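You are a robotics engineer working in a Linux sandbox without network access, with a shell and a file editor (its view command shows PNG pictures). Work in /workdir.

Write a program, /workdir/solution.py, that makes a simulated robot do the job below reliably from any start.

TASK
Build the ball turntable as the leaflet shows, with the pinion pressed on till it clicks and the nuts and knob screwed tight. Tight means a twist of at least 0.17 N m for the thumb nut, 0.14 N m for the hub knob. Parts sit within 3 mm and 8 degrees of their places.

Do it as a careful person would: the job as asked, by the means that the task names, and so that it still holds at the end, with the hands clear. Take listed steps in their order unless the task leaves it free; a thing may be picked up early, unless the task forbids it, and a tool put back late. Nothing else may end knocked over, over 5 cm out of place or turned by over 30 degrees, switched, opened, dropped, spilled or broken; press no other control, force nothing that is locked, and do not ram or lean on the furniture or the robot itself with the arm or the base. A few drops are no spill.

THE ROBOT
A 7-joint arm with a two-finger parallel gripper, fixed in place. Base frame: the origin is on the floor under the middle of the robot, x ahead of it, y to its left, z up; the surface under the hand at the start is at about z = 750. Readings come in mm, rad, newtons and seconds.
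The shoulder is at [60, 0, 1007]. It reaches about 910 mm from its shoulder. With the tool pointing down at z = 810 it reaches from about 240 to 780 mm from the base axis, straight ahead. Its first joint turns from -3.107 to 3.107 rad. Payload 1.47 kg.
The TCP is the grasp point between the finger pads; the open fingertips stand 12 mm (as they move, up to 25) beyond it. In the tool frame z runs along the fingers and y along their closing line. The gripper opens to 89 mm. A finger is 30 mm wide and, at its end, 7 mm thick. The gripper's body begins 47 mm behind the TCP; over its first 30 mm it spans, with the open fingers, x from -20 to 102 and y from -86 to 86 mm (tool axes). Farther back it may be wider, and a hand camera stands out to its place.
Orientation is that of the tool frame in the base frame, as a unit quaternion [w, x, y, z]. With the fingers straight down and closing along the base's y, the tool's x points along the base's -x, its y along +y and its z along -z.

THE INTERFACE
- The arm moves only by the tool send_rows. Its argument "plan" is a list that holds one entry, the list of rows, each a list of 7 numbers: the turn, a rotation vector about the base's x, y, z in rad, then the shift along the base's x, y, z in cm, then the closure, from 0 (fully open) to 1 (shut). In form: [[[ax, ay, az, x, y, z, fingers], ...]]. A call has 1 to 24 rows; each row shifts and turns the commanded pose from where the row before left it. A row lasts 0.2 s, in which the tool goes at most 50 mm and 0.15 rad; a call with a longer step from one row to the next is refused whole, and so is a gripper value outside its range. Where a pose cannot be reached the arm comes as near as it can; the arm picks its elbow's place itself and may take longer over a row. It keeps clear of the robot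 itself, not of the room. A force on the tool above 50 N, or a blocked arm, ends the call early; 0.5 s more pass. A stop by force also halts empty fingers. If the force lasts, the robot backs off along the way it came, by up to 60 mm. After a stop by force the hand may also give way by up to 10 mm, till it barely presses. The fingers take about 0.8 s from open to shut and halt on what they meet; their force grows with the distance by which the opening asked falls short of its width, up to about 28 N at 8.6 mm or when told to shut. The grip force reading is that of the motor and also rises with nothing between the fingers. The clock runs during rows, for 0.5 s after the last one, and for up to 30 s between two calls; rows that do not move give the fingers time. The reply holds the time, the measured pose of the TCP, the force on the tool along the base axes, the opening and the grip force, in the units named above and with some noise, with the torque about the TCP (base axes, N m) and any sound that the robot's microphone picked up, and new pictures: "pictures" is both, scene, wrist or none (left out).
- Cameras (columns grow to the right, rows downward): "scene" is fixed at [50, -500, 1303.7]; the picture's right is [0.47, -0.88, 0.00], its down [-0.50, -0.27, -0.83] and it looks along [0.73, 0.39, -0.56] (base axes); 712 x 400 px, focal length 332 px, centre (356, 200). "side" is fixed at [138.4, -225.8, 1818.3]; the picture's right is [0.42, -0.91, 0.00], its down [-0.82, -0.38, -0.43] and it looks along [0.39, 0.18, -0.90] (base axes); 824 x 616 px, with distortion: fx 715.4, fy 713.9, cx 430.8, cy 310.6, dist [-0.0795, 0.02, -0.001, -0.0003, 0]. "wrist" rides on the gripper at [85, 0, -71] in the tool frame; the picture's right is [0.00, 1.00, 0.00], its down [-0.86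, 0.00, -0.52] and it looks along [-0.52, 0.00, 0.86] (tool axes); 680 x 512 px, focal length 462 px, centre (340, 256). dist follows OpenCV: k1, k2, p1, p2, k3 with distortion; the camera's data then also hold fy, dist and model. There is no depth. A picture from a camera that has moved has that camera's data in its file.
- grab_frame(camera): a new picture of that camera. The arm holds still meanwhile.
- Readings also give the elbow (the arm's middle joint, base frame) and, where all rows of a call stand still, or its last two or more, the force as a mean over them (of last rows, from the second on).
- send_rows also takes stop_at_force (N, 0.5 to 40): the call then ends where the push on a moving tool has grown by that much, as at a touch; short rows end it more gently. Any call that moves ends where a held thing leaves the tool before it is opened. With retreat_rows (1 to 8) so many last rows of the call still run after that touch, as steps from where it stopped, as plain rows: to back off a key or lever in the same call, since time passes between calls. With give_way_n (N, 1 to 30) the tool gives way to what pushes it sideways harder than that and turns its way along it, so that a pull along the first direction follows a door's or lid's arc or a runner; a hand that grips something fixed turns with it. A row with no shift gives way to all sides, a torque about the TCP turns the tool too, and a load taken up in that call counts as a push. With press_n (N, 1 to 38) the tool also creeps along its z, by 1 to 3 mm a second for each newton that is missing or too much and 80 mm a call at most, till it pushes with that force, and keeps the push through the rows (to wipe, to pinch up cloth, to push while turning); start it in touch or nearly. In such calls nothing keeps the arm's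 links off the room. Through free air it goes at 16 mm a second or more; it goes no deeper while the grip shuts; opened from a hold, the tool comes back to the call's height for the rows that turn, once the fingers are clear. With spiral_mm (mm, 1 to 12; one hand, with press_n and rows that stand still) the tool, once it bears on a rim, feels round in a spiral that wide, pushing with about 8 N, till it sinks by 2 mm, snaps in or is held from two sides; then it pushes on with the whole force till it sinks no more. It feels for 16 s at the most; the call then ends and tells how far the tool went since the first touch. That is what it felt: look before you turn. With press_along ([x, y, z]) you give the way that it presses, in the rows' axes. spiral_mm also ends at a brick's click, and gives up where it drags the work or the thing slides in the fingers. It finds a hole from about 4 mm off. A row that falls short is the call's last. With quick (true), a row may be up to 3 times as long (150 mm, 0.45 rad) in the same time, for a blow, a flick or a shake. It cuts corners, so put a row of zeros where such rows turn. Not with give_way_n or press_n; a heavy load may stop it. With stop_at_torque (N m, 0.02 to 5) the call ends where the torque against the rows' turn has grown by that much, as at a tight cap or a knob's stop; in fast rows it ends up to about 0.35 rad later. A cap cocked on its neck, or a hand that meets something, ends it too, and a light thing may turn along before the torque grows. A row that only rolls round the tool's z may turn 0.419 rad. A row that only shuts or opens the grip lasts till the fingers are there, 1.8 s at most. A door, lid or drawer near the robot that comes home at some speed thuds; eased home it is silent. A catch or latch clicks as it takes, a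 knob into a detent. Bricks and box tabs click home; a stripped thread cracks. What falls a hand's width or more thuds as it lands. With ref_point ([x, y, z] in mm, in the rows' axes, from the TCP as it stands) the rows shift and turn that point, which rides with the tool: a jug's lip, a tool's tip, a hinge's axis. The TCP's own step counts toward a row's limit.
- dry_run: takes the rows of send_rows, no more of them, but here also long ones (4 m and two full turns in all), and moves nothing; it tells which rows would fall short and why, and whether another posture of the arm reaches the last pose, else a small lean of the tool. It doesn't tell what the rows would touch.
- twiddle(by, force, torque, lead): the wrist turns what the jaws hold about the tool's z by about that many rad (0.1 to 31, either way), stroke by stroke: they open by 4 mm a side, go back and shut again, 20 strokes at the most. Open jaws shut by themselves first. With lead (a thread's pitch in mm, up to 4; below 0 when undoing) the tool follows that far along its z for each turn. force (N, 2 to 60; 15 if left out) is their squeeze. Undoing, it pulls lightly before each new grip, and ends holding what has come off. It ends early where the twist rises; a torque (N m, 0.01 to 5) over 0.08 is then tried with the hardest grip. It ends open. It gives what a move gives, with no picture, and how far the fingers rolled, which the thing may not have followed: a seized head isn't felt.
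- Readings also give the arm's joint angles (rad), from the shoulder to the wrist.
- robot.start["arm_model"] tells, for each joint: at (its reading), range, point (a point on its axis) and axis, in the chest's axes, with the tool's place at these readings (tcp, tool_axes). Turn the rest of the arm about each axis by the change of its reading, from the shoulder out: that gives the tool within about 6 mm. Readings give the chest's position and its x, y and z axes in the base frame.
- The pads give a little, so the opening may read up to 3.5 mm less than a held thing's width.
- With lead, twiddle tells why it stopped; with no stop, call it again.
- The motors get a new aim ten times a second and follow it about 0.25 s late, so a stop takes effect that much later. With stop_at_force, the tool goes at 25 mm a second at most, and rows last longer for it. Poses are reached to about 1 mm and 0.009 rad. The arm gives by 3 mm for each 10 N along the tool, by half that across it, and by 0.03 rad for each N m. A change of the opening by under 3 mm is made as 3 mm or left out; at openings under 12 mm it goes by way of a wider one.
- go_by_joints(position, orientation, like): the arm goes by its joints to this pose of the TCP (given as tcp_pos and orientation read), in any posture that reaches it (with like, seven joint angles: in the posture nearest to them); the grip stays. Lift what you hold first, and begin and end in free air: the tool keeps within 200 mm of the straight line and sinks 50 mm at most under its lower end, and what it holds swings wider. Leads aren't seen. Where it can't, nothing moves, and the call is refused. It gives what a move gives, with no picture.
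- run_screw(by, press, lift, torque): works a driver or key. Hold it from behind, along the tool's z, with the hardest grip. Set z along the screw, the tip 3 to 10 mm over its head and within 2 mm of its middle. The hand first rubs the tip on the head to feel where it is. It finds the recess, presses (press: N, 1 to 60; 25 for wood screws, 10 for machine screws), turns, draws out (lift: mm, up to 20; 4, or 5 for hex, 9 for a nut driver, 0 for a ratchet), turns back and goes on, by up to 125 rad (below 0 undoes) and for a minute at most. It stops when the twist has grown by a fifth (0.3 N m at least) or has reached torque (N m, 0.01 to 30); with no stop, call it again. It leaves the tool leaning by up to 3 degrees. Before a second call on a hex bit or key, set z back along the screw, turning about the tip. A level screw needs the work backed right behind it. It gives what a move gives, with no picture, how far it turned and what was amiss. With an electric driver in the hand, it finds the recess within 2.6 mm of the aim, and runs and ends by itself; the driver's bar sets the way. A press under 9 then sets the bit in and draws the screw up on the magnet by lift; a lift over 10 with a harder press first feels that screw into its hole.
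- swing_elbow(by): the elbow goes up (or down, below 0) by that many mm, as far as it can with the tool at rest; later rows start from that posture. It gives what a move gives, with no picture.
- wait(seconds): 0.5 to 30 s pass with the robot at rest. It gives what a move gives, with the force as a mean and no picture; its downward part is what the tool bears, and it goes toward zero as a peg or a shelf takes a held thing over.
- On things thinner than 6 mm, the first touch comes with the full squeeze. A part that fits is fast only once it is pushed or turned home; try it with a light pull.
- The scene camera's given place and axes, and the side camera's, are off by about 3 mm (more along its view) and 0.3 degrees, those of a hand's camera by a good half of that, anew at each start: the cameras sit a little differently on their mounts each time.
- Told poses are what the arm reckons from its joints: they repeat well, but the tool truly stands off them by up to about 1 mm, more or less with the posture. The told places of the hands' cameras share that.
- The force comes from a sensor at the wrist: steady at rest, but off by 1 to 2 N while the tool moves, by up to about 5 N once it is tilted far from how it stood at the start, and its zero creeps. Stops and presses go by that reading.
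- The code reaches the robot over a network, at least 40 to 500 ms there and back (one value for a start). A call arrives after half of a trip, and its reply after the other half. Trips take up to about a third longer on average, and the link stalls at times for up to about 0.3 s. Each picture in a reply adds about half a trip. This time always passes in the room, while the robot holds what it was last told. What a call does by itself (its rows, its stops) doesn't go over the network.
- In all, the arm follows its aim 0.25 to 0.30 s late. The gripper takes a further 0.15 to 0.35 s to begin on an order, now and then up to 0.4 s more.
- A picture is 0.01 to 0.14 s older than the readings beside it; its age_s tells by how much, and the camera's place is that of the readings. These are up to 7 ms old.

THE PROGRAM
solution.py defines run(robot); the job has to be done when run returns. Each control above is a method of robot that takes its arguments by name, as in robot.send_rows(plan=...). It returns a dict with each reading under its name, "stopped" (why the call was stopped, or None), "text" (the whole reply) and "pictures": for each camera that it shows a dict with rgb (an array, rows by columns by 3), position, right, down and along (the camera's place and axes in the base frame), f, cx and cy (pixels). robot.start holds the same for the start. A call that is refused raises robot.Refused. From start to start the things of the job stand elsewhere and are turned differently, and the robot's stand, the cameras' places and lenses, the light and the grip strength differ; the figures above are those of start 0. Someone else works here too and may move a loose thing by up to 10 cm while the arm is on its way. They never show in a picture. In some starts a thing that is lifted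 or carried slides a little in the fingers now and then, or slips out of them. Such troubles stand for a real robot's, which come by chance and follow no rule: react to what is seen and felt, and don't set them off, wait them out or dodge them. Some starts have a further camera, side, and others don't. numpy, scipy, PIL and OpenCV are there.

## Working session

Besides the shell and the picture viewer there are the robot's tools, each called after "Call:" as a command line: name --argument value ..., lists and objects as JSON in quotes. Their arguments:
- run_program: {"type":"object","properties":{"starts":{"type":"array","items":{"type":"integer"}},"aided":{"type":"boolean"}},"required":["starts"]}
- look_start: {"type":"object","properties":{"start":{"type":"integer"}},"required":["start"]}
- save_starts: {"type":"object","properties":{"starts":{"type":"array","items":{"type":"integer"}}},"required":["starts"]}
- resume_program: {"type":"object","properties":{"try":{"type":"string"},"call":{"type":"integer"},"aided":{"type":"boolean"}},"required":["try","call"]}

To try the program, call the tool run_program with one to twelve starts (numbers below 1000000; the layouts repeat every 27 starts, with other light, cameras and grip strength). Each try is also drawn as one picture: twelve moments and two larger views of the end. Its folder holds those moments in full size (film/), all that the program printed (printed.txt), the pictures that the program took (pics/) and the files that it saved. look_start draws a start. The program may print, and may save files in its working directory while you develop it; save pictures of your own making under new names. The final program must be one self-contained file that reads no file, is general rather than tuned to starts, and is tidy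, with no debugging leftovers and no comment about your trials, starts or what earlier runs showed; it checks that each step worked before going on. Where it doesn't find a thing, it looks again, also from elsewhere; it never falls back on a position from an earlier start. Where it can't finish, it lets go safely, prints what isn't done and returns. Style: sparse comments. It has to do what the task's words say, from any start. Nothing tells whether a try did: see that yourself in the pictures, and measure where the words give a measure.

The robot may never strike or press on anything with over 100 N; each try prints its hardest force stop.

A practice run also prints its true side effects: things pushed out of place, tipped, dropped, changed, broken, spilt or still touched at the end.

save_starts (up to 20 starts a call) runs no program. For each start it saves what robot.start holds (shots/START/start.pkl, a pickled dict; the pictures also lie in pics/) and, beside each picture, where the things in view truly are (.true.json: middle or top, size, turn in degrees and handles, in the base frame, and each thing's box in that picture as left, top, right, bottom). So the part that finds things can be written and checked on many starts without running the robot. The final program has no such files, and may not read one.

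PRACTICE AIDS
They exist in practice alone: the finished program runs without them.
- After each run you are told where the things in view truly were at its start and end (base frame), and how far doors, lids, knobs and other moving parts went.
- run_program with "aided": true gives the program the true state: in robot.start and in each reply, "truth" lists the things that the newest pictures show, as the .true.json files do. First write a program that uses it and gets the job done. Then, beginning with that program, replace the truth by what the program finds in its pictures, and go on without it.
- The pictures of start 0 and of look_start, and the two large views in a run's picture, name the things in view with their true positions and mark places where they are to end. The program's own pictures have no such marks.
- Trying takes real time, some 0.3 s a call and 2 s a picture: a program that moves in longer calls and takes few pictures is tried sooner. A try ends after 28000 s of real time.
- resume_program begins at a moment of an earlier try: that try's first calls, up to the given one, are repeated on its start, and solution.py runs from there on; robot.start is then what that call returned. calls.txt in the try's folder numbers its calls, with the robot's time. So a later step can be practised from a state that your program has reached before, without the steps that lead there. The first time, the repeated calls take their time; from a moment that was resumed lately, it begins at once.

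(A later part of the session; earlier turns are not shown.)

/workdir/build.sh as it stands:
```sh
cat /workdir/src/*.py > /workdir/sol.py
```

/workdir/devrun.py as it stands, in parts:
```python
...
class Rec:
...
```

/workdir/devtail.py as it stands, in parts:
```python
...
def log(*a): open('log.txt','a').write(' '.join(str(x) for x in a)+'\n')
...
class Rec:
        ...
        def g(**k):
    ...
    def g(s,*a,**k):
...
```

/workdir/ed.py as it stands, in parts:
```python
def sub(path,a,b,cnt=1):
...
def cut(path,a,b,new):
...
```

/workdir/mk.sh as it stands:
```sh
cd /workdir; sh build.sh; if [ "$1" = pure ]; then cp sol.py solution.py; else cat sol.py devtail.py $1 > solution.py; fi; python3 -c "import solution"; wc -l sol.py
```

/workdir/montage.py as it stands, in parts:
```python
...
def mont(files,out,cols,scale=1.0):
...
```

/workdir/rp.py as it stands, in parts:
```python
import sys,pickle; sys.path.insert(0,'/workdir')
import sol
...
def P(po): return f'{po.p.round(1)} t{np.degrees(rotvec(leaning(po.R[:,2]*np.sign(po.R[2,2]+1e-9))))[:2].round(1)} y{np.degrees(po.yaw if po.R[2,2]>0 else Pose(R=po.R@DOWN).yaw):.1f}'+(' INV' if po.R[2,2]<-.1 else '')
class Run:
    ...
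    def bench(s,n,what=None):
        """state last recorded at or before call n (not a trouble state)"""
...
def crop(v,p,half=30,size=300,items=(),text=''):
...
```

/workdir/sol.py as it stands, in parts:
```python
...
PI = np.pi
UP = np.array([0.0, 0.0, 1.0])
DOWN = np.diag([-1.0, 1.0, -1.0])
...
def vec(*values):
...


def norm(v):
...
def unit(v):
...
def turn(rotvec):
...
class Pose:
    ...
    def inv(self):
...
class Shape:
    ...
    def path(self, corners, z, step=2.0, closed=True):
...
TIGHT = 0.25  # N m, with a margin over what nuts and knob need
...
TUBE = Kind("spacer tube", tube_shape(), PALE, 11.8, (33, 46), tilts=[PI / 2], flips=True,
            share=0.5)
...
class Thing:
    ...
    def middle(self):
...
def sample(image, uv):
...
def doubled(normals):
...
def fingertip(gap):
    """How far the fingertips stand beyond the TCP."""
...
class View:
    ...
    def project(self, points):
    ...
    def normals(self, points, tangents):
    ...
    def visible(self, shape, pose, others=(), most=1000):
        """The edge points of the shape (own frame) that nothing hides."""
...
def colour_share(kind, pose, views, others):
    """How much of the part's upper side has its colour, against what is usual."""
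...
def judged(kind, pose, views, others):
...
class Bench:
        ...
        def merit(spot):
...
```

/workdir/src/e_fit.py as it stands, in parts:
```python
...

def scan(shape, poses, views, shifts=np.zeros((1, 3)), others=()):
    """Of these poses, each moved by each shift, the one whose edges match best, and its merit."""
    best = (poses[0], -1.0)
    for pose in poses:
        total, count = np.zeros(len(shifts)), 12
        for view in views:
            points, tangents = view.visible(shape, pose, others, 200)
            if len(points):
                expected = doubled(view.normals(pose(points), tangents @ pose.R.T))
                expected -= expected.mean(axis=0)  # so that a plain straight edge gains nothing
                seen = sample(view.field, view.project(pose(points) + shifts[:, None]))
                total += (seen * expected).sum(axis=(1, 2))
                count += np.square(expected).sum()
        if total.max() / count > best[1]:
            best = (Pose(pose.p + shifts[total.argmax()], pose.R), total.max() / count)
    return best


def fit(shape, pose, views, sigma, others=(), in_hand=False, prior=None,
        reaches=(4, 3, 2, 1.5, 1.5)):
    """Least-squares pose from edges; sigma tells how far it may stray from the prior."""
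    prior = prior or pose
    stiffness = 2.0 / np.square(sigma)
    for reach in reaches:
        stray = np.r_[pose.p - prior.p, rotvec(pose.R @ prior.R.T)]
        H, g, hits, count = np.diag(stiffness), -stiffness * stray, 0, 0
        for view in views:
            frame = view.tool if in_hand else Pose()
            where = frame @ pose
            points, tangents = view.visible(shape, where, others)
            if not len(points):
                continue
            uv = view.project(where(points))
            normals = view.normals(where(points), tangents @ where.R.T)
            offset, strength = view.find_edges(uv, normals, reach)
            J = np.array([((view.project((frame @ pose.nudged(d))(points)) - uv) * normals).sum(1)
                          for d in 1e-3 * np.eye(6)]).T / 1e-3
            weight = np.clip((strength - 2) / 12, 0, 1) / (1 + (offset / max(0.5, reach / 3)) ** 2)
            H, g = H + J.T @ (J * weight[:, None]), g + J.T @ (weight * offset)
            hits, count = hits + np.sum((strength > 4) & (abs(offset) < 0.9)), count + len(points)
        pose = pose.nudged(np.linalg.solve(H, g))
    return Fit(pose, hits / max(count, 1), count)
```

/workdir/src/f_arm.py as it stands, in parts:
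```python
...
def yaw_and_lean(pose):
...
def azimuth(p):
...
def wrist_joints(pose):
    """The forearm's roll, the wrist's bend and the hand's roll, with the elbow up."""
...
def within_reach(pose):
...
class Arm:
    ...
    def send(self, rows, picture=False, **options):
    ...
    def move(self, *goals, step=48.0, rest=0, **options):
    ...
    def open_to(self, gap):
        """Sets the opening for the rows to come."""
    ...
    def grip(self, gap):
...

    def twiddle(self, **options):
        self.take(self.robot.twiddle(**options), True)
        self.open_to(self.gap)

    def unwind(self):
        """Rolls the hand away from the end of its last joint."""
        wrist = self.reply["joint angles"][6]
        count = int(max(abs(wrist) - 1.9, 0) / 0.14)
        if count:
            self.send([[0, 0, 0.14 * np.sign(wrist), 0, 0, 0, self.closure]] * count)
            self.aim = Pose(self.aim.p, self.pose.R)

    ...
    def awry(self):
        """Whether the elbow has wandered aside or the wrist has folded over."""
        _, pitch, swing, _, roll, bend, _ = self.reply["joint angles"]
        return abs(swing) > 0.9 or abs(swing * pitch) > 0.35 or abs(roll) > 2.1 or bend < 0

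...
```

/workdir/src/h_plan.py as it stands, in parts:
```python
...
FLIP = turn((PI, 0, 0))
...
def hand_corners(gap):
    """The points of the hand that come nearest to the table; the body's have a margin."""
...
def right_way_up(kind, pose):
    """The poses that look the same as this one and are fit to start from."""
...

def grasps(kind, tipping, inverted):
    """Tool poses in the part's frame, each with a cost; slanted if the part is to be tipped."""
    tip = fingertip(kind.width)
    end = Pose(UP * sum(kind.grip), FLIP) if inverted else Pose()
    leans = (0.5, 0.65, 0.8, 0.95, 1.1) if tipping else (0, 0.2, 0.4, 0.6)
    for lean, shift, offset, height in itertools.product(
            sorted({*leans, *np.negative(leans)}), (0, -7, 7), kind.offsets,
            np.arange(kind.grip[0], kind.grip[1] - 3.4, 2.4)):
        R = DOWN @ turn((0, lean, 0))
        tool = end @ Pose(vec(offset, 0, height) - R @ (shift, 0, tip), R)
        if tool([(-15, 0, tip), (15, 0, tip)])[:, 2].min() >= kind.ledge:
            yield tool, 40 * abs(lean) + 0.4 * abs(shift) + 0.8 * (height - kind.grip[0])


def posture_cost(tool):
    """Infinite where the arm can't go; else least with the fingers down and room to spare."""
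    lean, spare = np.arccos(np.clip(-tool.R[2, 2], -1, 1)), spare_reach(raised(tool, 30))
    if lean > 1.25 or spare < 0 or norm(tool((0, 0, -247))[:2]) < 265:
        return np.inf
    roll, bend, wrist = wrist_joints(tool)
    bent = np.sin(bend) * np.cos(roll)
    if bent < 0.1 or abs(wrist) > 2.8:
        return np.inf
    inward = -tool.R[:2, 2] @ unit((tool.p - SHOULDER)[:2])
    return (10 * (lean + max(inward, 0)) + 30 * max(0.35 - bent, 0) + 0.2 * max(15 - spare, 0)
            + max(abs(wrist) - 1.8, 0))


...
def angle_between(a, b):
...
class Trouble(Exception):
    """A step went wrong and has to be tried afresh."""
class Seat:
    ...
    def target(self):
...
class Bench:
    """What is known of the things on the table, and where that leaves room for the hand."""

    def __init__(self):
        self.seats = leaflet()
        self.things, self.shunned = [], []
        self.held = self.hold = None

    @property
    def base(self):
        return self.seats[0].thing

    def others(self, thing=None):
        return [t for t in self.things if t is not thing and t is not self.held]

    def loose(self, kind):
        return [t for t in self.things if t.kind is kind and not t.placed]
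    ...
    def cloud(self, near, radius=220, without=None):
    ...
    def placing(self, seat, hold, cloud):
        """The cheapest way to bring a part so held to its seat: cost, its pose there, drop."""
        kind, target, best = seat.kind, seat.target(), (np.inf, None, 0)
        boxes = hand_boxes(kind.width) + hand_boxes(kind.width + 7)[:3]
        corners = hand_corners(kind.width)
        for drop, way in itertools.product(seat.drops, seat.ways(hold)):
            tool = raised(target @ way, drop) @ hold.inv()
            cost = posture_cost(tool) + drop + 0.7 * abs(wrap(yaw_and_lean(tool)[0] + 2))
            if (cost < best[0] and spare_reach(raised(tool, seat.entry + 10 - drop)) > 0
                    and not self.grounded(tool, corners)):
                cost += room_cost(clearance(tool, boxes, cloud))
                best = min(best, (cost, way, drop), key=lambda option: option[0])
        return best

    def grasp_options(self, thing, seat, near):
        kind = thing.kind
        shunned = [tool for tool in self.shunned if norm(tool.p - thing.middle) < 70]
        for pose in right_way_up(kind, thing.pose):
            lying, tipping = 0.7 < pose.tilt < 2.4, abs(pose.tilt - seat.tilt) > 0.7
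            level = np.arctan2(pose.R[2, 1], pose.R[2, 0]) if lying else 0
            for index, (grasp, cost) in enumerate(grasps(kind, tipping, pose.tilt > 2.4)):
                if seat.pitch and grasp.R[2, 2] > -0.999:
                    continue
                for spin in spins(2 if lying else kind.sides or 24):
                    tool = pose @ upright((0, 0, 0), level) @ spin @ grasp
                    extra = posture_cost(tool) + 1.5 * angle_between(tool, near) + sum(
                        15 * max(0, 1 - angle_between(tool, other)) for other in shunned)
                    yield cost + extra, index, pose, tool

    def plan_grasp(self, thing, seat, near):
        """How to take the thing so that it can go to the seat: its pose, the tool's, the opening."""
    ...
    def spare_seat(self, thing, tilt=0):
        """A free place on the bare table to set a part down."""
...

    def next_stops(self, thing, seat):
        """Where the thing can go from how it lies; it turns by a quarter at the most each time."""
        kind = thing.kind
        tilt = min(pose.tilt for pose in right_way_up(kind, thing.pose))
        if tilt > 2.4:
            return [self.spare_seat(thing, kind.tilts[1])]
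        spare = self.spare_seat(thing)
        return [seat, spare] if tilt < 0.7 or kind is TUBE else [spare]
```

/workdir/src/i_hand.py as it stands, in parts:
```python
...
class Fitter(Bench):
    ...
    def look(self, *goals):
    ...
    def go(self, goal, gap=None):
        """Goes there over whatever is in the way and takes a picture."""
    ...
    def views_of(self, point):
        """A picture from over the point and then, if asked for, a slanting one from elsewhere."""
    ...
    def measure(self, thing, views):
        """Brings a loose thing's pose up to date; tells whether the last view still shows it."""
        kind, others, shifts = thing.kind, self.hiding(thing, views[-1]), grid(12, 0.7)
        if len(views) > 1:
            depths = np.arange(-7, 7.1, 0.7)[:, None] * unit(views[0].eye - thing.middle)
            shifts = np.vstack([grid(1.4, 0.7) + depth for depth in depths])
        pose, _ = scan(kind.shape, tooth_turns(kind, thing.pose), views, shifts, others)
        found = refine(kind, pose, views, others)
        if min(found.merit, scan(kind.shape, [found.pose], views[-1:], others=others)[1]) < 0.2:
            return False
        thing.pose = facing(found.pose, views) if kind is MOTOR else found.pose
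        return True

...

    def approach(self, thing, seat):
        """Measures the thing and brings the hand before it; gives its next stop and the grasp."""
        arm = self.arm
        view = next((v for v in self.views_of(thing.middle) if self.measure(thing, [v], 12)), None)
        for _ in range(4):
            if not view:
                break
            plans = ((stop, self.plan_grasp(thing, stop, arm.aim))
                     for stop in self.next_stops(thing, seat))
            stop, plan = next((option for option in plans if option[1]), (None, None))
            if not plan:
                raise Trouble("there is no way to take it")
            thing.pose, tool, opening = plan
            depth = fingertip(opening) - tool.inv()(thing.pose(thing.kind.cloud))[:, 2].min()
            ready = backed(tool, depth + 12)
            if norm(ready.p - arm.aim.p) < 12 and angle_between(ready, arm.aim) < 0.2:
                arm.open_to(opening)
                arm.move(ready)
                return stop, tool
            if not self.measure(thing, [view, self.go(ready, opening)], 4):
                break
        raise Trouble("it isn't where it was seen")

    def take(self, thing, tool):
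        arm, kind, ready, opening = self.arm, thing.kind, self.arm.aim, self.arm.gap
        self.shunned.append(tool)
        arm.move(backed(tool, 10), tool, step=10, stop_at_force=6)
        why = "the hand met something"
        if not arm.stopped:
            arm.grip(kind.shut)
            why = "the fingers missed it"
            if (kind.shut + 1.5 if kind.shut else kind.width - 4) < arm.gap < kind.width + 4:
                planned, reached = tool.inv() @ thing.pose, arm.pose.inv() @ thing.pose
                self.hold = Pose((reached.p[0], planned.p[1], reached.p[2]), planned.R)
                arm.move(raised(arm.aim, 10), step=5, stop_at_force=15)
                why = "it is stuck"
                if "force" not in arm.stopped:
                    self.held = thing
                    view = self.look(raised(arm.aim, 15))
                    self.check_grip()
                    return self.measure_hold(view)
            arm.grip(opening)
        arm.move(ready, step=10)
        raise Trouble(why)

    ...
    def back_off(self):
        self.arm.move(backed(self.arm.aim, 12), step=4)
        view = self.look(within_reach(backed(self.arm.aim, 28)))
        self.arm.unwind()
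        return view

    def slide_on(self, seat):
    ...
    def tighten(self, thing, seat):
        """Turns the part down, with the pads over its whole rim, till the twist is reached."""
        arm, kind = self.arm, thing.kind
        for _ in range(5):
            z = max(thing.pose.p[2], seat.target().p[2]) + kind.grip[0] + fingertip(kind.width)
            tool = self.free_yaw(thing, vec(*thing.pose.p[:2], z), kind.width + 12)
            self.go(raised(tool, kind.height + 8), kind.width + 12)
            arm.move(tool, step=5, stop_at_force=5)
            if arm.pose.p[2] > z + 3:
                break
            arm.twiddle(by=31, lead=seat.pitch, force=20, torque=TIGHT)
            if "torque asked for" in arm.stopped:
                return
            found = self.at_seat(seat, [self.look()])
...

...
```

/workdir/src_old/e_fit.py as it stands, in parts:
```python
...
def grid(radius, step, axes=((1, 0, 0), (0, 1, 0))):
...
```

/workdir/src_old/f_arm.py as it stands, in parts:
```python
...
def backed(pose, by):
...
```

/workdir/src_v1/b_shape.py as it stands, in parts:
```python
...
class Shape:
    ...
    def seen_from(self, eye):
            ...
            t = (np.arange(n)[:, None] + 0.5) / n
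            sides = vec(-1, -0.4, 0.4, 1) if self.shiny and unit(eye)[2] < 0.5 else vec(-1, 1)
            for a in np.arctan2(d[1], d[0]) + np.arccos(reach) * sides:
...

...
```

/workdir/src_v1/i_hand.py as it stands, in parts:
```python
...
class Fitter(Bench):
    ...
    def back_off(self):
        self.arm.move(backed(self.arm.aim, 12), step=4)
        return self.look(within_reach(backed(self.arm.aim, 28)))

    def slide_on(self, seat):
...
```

```bash
cd /workdir; cat > /tmp/e.py <<'EOF'
import sys; sys.path.insert(0,'/workdir')
from ed import *
sub('f_arm.py','abs(swing) > 0.9 or abs(swing * pitch) > 0.35','abs(swing) > 1.3 or abs(swing * pitch) > 0.6')
cut('f_arm.py','    def twiddle(self','    @property','''    def twiddle(self, **options):
        """Turns what the jaws hold, then rolls the open hand back from its joint's end."""
        self.take(self.robot.twiddle(**options), True)
        self.open_to(self.gap)
        why, wrist = self.stopped, self.reply["joint angles"][6]
        self.send([[0, 0, 0.14 * np.sign(wrist), 0, 0, 0, self.closure]]
                  * int((abs(wrist) - 2.1) / 0.14))
        self.aim = Pose(self.aim.p, self.pose.R)
        return why

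''')
sub('i_hand.py','''        view = self.look(within_reach(backed(self.arm.aim, 28)))
        self.arm.unwind()
        return view
''','''        return self.look(within_reach(backed(self.arm.aim, 28)))
''')
sub('i_hand.py','''            arm.twiddle(by=31, lead=seat.pitch, force=20, torque=TIGHT)
            if "torque asked for" in arm.stopped:
''','''            if "torque asked for" in arm.twiddle(by=31, lead=seat.pitch, force=20, torque=TIGHT):
''')
cut('i_hand.py','    def approach(self','    def take(self','''    def sight(self, thing):
        for view in self.views_of(thing.middle):
            if self.measure(thing, [view]):
                return view
        raise Trouble("it isn't where it was seen")

    def approach(self, thing, seat):
        """Measures the thing and brings the hand before it; gives its next stop and the grasp."""
        arm, views = self.arm, [self.sight(thing)]
        while len(views) < 6:
            stop, thing.pose, tool, opening = self.plan(thing, seat, arm.aim)
            depth = fingertip(opening) - tool.inv()(thing.pose(thing.kind.cloud))[:, 2].min()
            ready = backed(tool, depth + 12)
            if norm(ready.p - arm.aim.p) < 12 and angle_between(ready, arm.aim) < 0.2:
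                arm.open_to(opening)
                arm.move(ready)
                return stop, tool
            views.append(self.go(ready, opening))
            if not self.measure(thing, views):
                break
        raise Trouble("it isn't where it was seen")

''')
cut('h_plan.py','    def next_stops(self',None,'''    def plan(self, thing, seat, near):
        """The thing's next stop and the grasp for it; it turns by a quarter at the most each time."""
        kind = thing.kind
        tilt = min(pose.tilt for pose in right_way_up(kind, thing.pose))
        stops = [seat] if tilt < 0.7 or kind is TUBE else []
        stops += [self.spare_seat(thing, rest) for rest in kind.tilts[:2] if abs(rest - tilt) < 2.2]
        for stop in stops:
            grasp = self.plan_grasp(thing, stop, near)
            if grasp:
                return stop, *grasp
        raise Trouble("there is no way to take it")
''')
cut('h_plan.py','def grasps(kind','def posture_cost','''def grasps(kind, tilt, goal):
    """Tool poses in the part's frame, each with a cost, to take it from one tilt to another."""
    tip, tipping = fingertip(kind.width), abs(tilt - goal) > 0.7
    if goal and not tipping:
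        for lean in (-PI / 2, PI / 2):
            R = DOWN @ turn((0, lean, 0))
            yield Pose(kind.middle - R @ (0, 0, tip - 0.3 * kind.width), R), 0
        return
    end = Pose(UP * sum(kind.grip), FLIP) if tilt > 2.4 else Pose()
    leans = (0.5, 0.65, 0.8, 0.95, 1.1) if tipping else (0, 0.2, 0.4, 0.6)
    for lean, shift, offset, height in itertools.product(
            sorted({*leans, *np.negative(leans)}), (0, -7, 7), kind.offsets,
            np.arange(kind.grip[0], kind.grip[1] - 3.4, 2.4)):
        R = DOWN @ turn((0, lean, 0))
        tool = end @ Pose(vec(offset, 0, height) - R @ (shift, 0, tip), R)
        if tool([(-15, 0, tip), (15, 0, tip)])[:, 2].min() >= kind.ledge:
            yield tool, 40 * abs(lean) + 0.4 * abs(shift) + 0.8 * (height - kind.grip[0])


''')
sub('h_plan.py','''            lying, tipping = 0.7 < pose.tilt < 2.4, abs(pose.tilt - seat.tilt) > 0.7
''','''            lying = 0.7 < pose.tilt < 2.4
''')
sub('h_plan.py','grasps(kind, tipping, pose.tilt > 2.4)','grasps(kind, pose.tilt, seat.tilt)')
sub('h_plan.py','''        corners = hand_corners(kind.width)
        for drop''','''        corners, liked = hand_corners(kind.width), -2 if seat.on else azimuth(target.p) - PI / 2
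        for drop''')
sub('h_plan.py','yaw_and_lean(tool)[0] + 2)','yaw_and_lean(tool)[0] - liked)')
EOF
python3 /tmp/e.py; sh mk.sh; cat > v.py <<'EOF'
from rp import *
import time
r=Run('018',35)
for n in (126,128):
    b=r.bench(n,'measure'); t=b.loose(TUBE)[0]; seat=[s for s in b.seats if not s.thing][0]; v=r.view(n)
    for stop in (seat,b.spare_seat(t),b.spare_seat(t,PI/2)):
        t0=time.time(); g=b.plan_grasp(t,stop,v.tool)
        if not g: print(n,'none',round(time.time()-t0,1)); continue
        hold=g[1].inv()@g[0]; c,way,drop=b.placing(stop,hold,b.cloud(stop.target().p,without=t)); tool=stop.target()@way@hold.inv()
        print(n,P(g[1]),np.array(wrist_joints(g[1])),'->',P(tool),np.array(wrist_joints(tool)),drop,P(stop.target()@way),round(time.time()-t0,1))
for n,p in ((135,(452,205,753)),):
    b=r.bench(n,'measure'); t=b.loose(TUBE)[0]; v=r.view(n); print(P(t.pose),b.measure(t,[v]),judged(TUBE,t.pose,[v],[]).merit)
b=r.bench(126,'measure'); t=b.loose(TUBE)[0]; vs=[r.view(126),r.view(128)]; print(b.measure(t,vs),P(t.pose),[judged(TUBE,t.pose,[v],[]).merit for v in vs])
EOF
python3 v.py
```

```text
1575 sol.py
126 [449.1 234.1 782.1] t[ 2.  26.9] y-4.4 INV [ 0.24  1.17 -2.77] -> [614.9 210.6 805. ] t[-60.9 -16.2] y-75.1 INV [-0.93  1.59 -0.79] 30 [621.5 185.7 766.8] t[0. 0.] y-75.1 0.2
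126 none 0.1
126 [433.9 235.3 778.1] t[0. 0.] y-4.4 INV [ 0.    0.54 -2.5 ] -> [404.6 226.1 777.8] t[ 0. -0.] y-60.0 INV [-0.    0.51 -1.51] 0 [416.1 206.2 755.9] t[-77.9 -45. ] y120.0 0.1
128 none 0.1
128 none 0.1
128 [434.4 235.3 777.7] t[-0. -0.] y-4.5 INV [-0.    0.54 -2.5 ] -> [404.6 226.1 777.8] t[ 0. -0.] y-60.0 INV [-0.    0.51 -1.51] 0 [393.1 246.  755.9] t[77.9 45. ] y-60.1 0.1
[451.7 183.6 752.8] t[-87.6   0.4] y102.9 True 0.3233196400802649
True [457.3 233.4 756.1] t[ 7.2 89.7] y175.4 [np.float64(0.2999370068804303), np.float64(0.334745791388464)]
```

```bash
cd /workdir; cat > v.py <<'EOF'
from rp import *
import re
ims=[]
for run,s in (('018',35),('015',8)):
  r=Run(run,s); n=0
  for l in open(r.dir+'/log.txt'):
    m=re.match(r'  #(\d+).* pic ',l)
    if m: n=int(m[1])
    m=re.match(r'\s+meas spacer tube \[(.*?)\]',l)
    if m:
        b=r.bench(n,'measure'); p=np.array(m[1].split(),float); t=min(b.loose(TUBE),key=lambda t:norm(t.pose.p-p)); v=r.view(n)
        pts,tg=v.visible(TUBE.shape,t.pose,[],200); e=doubled(v.normals(t.pose(pts),tg@t.pose.R.T)); seen=sample(v.field,v.project(t.pose(pts))); mt=(e*seen).sum(1); g=e@e.mean(0)>0
        print(s,n,t.middle.round(),round(t.pose.tilt,1),f'bias {norm(e.mean(0)):.2f} long {mt[g].mean():.2f} ({g.sum()}) cross {mt[~g].mean():.2f} ({(~g).sum()}) merit {judged(TUBE,t.pose,[v],[]).merit:.2f} colour {colour_share(TUBE,t.pose,[v],[]):.2f}')
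        if t.pose.tilt>1: ims.append(crop(v,t.middle,32,380,[(TUBE.shape,t.pose)],str(n)))
mont(ims[:12],'pics/x.png',4)
EOF
python3 v.py
```

```text
35 110 [685. 433. 778.] 0.0 bias 0.16 long 0.89 (84) cross 0.92 (25) merit 0.82 colour 1.00
35 111 [685. 433. 778.] 0.0 bias 0.52 long 0.56 (83) cross 0.75 (26) merit 0.57 colour 1.00
35 126 [434. 235. 756.] 1.6 bias 0.61 long 0.42 (63) cross 0.42 (16) merit 0.34 colour 1.00
35 128 [434. 235. 756.] 1.6 bias 0.39 long 0.39 (62) cross 0.38 (29) merit 0.33 colour 1.00
35 135 [452. 207. 754.] 1.5 bias 0.57 long 0.32 (63) cross 0.23 (17) merit 0.23 colour 1.00
35 147 [447. 593. 755.] 1.6 bias 0.34 long 0.32 (62) cross 0.46 (31) merit 0.34 colour 1.00
35 180 [435. 235. 755.] 1.7 bias 0.47 long 0.50 (62) cross 0.55 (23) merit 0.45 colour 1.00
35 186 [ 704. -155.  779.] 0.0 bias 0.35 long 0.36 (84) cross 0.26 (25) merit 0.28 colour 0.92
35 257 [447. 594. 756.] 1.6 bias 0.36 long 0.31 (62) cross 0.38 (31) merit 0.30 colour 1.00
35 277 [ 722. -100.  760.] 1.6 bias 0.35 long 0.16 (63) cross 0.55 (30) merit 0.31 colour 1.00
8 97 [685. 433. 778.] 0.0 bias 0.00 long 0.92 (25) cross 0.92 (24) merit 0.74 colour 1.00
8 98 [685. 433. 778.] 0.0 bias 0.52 long 0.61 (84) cross 0.75 (25) merit 0.60 colour 1.00
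8 114 [434. 235. 758.] 1.6 bias 0.61 long 0.40 (63) cross 0.32 (16) merit 0.30 colour 1.00
8 115 [434. 239. 755.] 1.6 bias 0.33 long 0.43 (71) cross 0.36 (38) merit 0.36 colour 1.00
8 116 [434. 238. 755.] 1.6 bias 0.36 long 0.41 (62) cross 0.44 (31) merit 0.38 colour 1.00
```

View /workdir/pics/x.png

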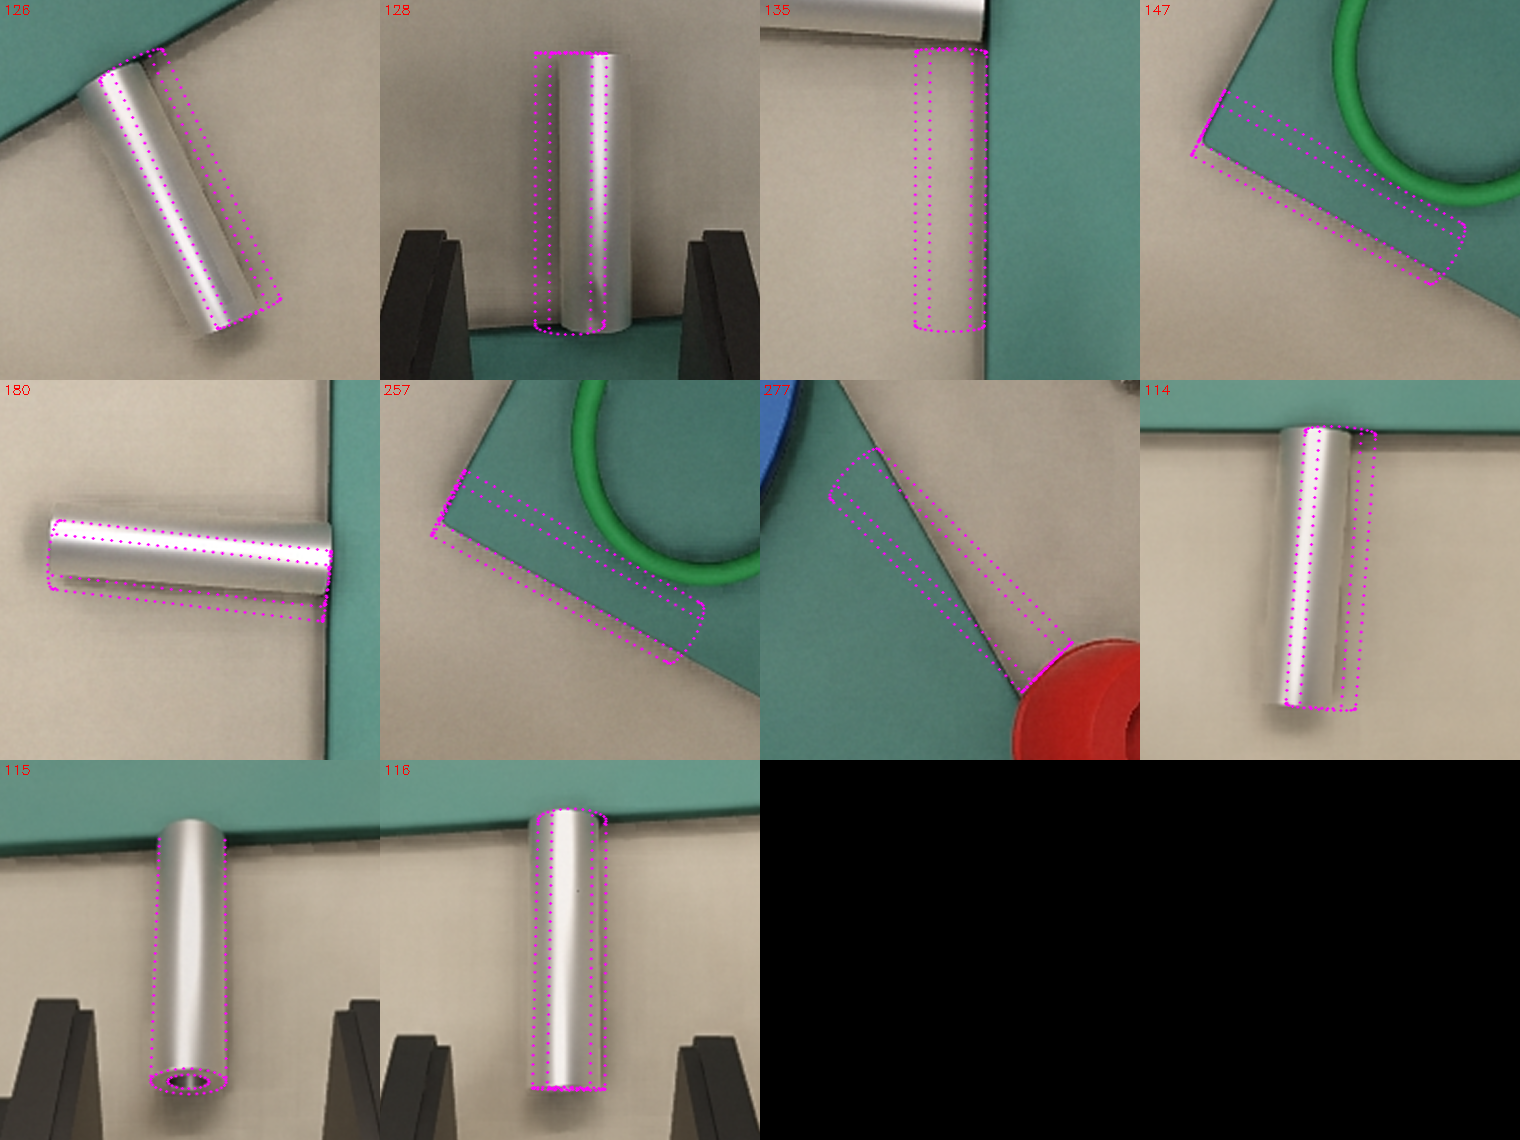

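```bash
cd /workdir; sed -i 's/vec(-1, -0.4, 0.4, 1)/vec(-1, -0.18, 0.18, 1)/' src/b_shape.py; sh mk.sh; sed -i 's/^        pts,tg=/        b.measure(t,[v]); pts,tg=/' v.py; python3 v.py
```

```text
1575 sol.py
35 110 [685. 433. 777.] 0.0 bias 0.16 long 0.89 (84) cross 0.92 (25) merit 0.82 colour 1.00
35 111 [685. 433. 778.] 0.0 bias 0.52 long 0.57 (82) cross 0.77 (27) merit 0.58 colour 1.00
35 126 [434. 239. 756.] 1.5 bias 0.35 long 0.55 (62) cross 0.55 (31) merit 0.48 colour 1.00
35 128 [435. 239. 755.] 1.6 bias 0.36 long 0.53 (62) cross 0.50 (30) merit 0.45 colour 1.00
35 135 [450. 207. 756.] 1.4 bias 0.33 long 0.17 (62) cross 0.50 (32) merit 0.29 colour 1.00
35 147 [447. 593. 755.] 1.6 bias 0.34 long 0.13 (62) cross 0.46 (31) merit 0.26 colour 1.00
35 180 [435. 236. 755.] 1.7 bias 0.36 long 0.53 (62) cross 0.61 (30) merit 0.50 colour 1.00
35 186 [ 705. -155.  779.] 0.0 bias 0.36 long 0.38 (84) cross 0.31 (25) merit 0.34 colour 1.00
35 257 [447. 594. 756.] 1.6 bias 0.36 long 0.12 (62) cross 0.38 (31) merit 0.22 colour 1.00
35 277 [ 722. -100.  760.] 1.7 bias 0.35 long 0.13 (64) cross 0.56 (29) merit 0.29 colour 1.00
8 97 [685. 433. 778.] 0.0 bias 0.31 long 0.91 (84) cross 0.92 (25) merit 0.80 colour 1.00
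8 98 [686. 433. 779.] 0.0 bias 0.52 long 0.62 (84) cross 0.75 (25) merit 0.61 colour 1.00
8 114 [434. 242. 756.] 1.6 bias 0.58 long 0.41 (63) cross 0.42 (17) merit 0.34 colour 1.00
8 115 [434. 239. 755.] 1.6 bias 0.33 long 0.43 (71) cross 0.36 (38) merit 0.36 colour 1.00
8 116 [434. 239. 755.] 1.6 bias 0.36 long 0.60 (62) cross 0.47 (31) merit 0.46 colour 1.00
```

View /workdir/pics/x.png

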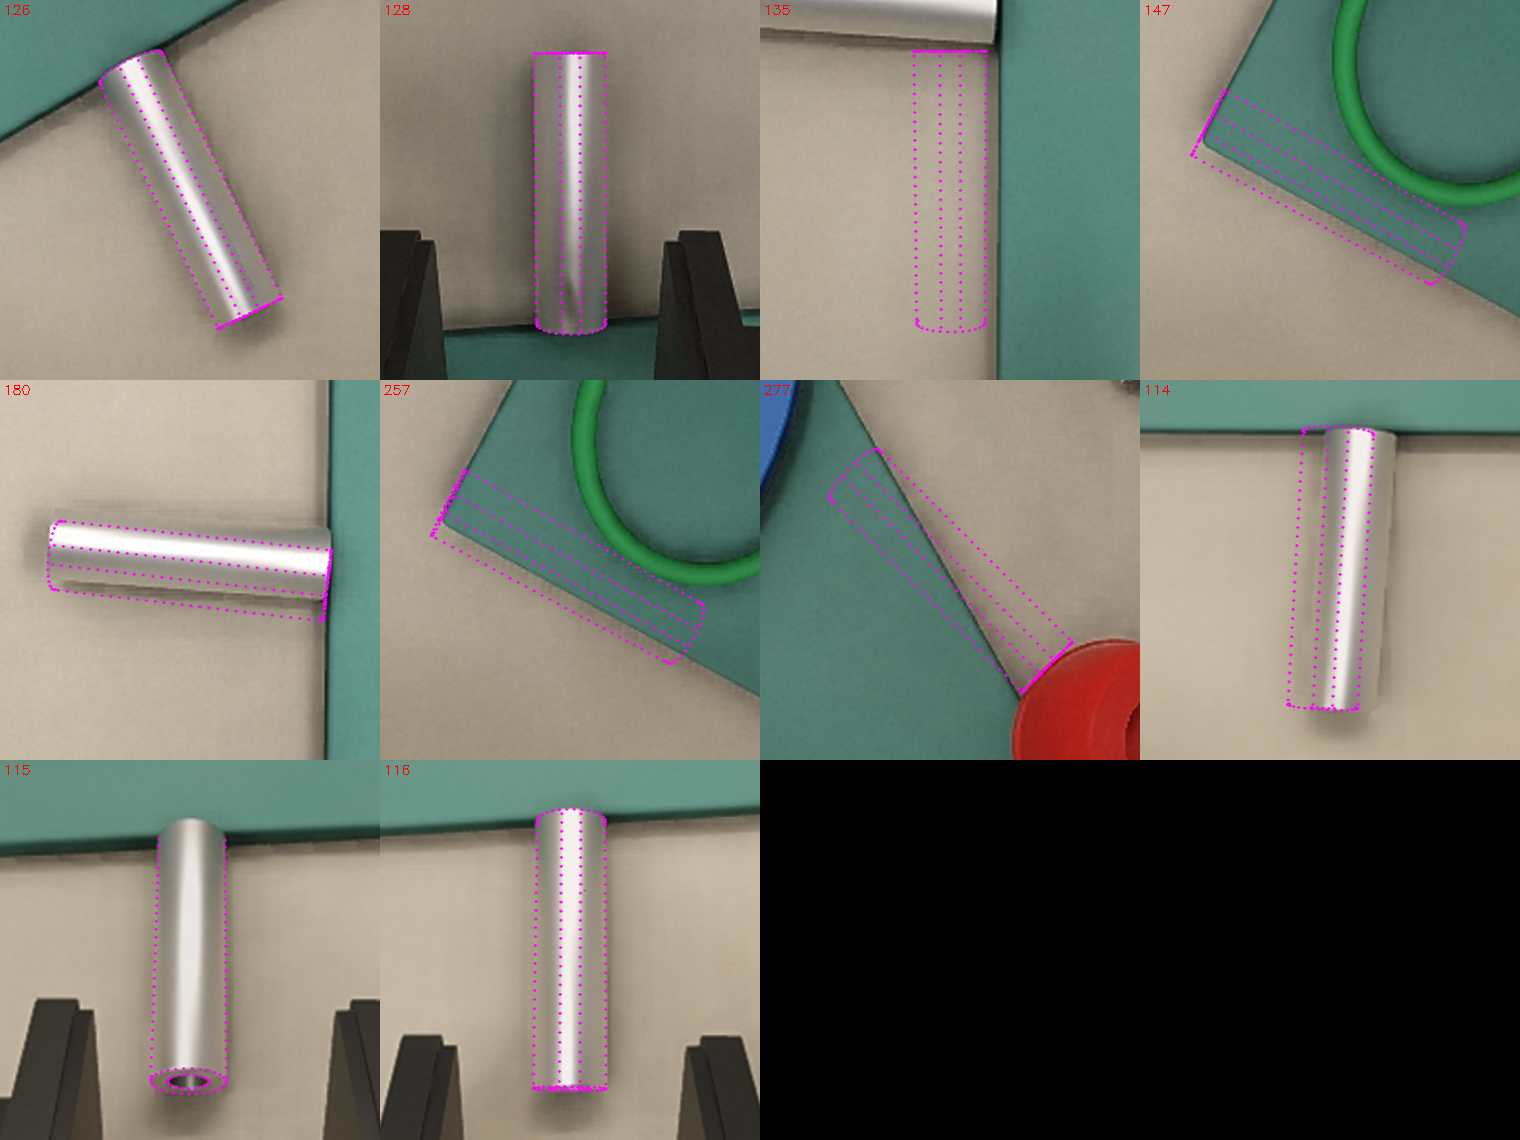

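```bash
cd /workdir; cat > /tmp/e.py <<'EOF'
import sys; sys.path.insert(0,'/workdir')
from ed import *
cut('e_fit.py','def scan(','def fit(','''def scan(shape, poses, views, shifts=np.zeros((1, 3)), others=()):
    """Of these poses, each moved by each shift, the one whose edges match best, and its merit.

    Edges along and across the part's main direction both have to match.
    """
    best = (poses[0], -1.0)
    for pose in poses:
        totals, counts = np.zeros((len(shifts), 2)), np.zeros(2)
        for view in views:
            points, tangents = view.visible(shape, pose, others, 200)
            if len(points):
                expected = doubled(view.normals(pose(points), tangents @ pose.R.T))
                seen = sample(view.field, view.project(pose(points) + shifts[:, None]))
                along = expected @ expected.mean(axis=0) > 0
                totals += (seen * expected).sum(axis=2) @ np.c_[along, ~along]
                counts += along.sum(), (~along).sum()
        merits = np.sort(totals / (counts + 5), axis=1) @ (0.7, 0.3)
        if merits.max() > best[1]:
            best = (Pose(pose.p + shifts[merits.argmax()], pose.R), merits.max())
    return best


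''')
sub('i_hand.py','''np.arange(-7, 7.1, 0.7)[:, None] * unit(views[0].eye - thing.middle)
            shifts = np.vstack([grid(1.4, 0.7) + depth''','''np.arange(-7, 7.1)[:, None] * unit(views[0].eye - thing.middle)
            shifts = np.vstack([grid(3.5, 0.7) + depth''')
EOF
python3 /tmp/e.py; sh mk.sh; python3 v.py | cut -d' ' -f1-6,15-; python3 t4.py | sed 's/.*\] \[\(.*\)\] \[\(.*\)\]$/\1 | \2/' | awk -F'|' '{split($1,a," ");split($2,b," "); printf "%.2f %.2f %.2f %.2f; ",a[1]+b[1],a[2]+b[2],a[3]+b[3],a[4]+b[4]}'; echo; python3 t5.py 1 015 017
```

```text
1579 sol.py
35 110 [685. 433. 777.] 0.0 merit 0.79 colour 1.00
35 111 [685. 433. 778.] 0.0 merit 0.57 colour 1.00
35 126 [434. 239. 756.] 1.5 merit 0.49 colour 1.00
35 128 [435. 235. 756.] 1.6 merit 0.32 colour 1.00
35 135 [452. 207. 755.] 1.5 merit 0.22 colour 1.00
35 147 [447. 593. 755.] 1.6 merit 0.20 colour 1.00
35 180 [435. 236. 755.] 1.7 merit 0.50 colour 1.00
35 186 [ 705. -155.  0.31 (25) merit 0.29 colour 1.00
35 257 [447. 594. 756.] 1.6 merit 0.18 colour 1.00
35 277 [ 722. -100.  0.56 (29) merit 0.23 colour 1.00
8 97 [685. 433. 778.] 0.0 merit 0.79 colour 1.00
8 98 [686. 433. 779.] 0.0 merit 0.60 colour 1.00
8 114 [434. 242. 756.] 1.6 merit 0.34 colour 1.00
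8 115 [435. 239. 755.] 1.6 merit 0.37 colour 1.00
8 116 [434. 239. 755.] 1.6 merit 0.45 colour 1.00
0.72 -0.14 -0.10 -0.47; -0.58 -0.29 0.26 -0.32; 0.55 -0.26 -0.19 -0.24; 0.32 -0.43 -0.56 -0.30; 0.53 -0.43 -0.07 -0.29; 0.52 -0.27 -0.15 -0.30; 0.47 -0.36 -0.14 -0.21; 0.49 -0.39 -0.25 -0.34; 0.53 -0.28 -0.27 -0.44; 0.54 -0.41 -0.31 -0.29; 0.45 -0.22 -0.29 -0.33; 0.30 -0.40 -0.53 -0.19; 0.64 -0.28 -0.22 -0.26; 0.81 -0.30 -0.13 -0.34; 0.43 -0.27 -0.10 -0.28; 0.70 -0.35 -0.15 -0.25; 0.64 -0.32 -0.13 -0.23; 
bearing TRUE (0.77, 30) (0.8, 3) (0.81, 9) (0.82, 23) (0.83, 8) med 0.86 FALSE 11 (0.22, 51, [107.0, 623.0], 0.4) (0.21, 36, [110.0, 622.0], 0.4) (0.21, 24, [108.0, 623.0], 0.4) (0.21, 9, [151.0, 623.0], 0.2)
motor TRUE (0.54, 2) (0.56, 30) (0.58, 3) (0.59, 0) (0.59, 8) med 0.62 FALSE 0
double gear TRUE (0.41, 23) (0.41, 30) (0.42, 3) (0.45, 8) (0.46, 14) med 0.6 FALSE 0
pinion TRUE (0.0, 10) (0.0, 21) (0.0, 23) (0.0, 37) (0.0, 48) med 0.56 FALSE 0
big gear TRUE (0.45, 3) (0.45, 8) (0.45, 14) (0.45, 23) (0.45, 30) med 0.55 FALSE 0
spacer tube TRUE (0.43, 8) (0.45, 10) (0.47, 14) (0.49, 14) (0.5, 0) med 0.56 FALSE 30 (0.32, 48, [-78.0, 349.0], 1.6) (0.3, 24, [-119.0, 9.0], 1.6) (0.3, 21, [-80.0, 350.0], 1.6) (0.3, 9, [-22.0, 349.0], 1.6)
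bridge TRUE (0.76, 30) (0.77, 3) (0.77, 23) (0.78, 10) (0.78, 14) med 0.8 FALSE 0
thumb nut TRUE (0.75, 21) (0.75, 21) (0.75, 48) (0.76, 48) (0.77, 30) med 0.82 FALSE 6 (0.47, 23, [-127.0, 321.0], 0.1) (0.4, 50, [-126.0, 320.0], 0.6) (0.38, 10, [-125.0, 268.0], 0.0) (0.37, 48, [-113.0, 347.0], 0.0)
platter TRUE (0.53, 14) (0.54, 23) (0.54, 25) (0.54, 30) (0.55, 3) med 0.56 FALSE 0
knob TRUE (0.61, 23) (0.62, 30) (0.63, 3) (0.63, 29) (0.64, 10) med 0.68 FALSE 3 (0.19, 3, [-122.0, -688.0], 0.4) (0.18, 30, [-120.0, -692.0], 0.0) (0.14, 35, [-121.0, -691.0], 0.0)
ball stand TRUE (0.52, 9) (0.52, 21) (0.54, 36) (0.55, 3) (0.55, 14) med 0.66 FALSE 0
ball TRUE (0.65, 3) (0.65, 30) (0.66, 9) (0.66, 14) (0.66, 36) med 0.73 FALSE 0
```

```bash
cd /workdir && sh mk.sh && wc -l solution.py src/*.py && ls runs | tail -20 && cat mk.sh tr.sh
```

```text
1579 sol.py
  1636 solution.py
   102 src/a_head.py
   124 src/b_shape.py
   147 src/c_parts.py
   138 src/d_view.py
    53 src/e_fit.py
   181 src/f_arm.py
   162 src/g_find.py
   272 src/h_plan.py
   400 src/i_hand.py
  3215 total
015_start3
015_start54
015_start8
015_start9
016_start0
016_start4
017_start29
017_start30
017_start33
017_start34
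017_start35
017_start36
017_start37
017_start41
017_start48
017_start50
017_start51
017_start52
018_start35
018_start48
cd /workdir; sh build.sh; if [ "$1" = pure ]; then cp sol.py solution.py; else cat sol.py devtail.py $1 > solution.py; fi; python3 -c "import solution"; wc -l sol.py
# usage: tr.sh run start [before] [after] [nth]
f=runs/$1_start$2/log.txt
n=$(grep -n TROUBLE $f | sed -n "${5:-1}p" | cut -d: -f1)
a=$((n-${3:-8})); [ $a -lt 1 ] && a=1
echo "--- start $2"; sed -n "${a},$((n+${4:-0}))p" $f | cut -c1-${W:-200}
```

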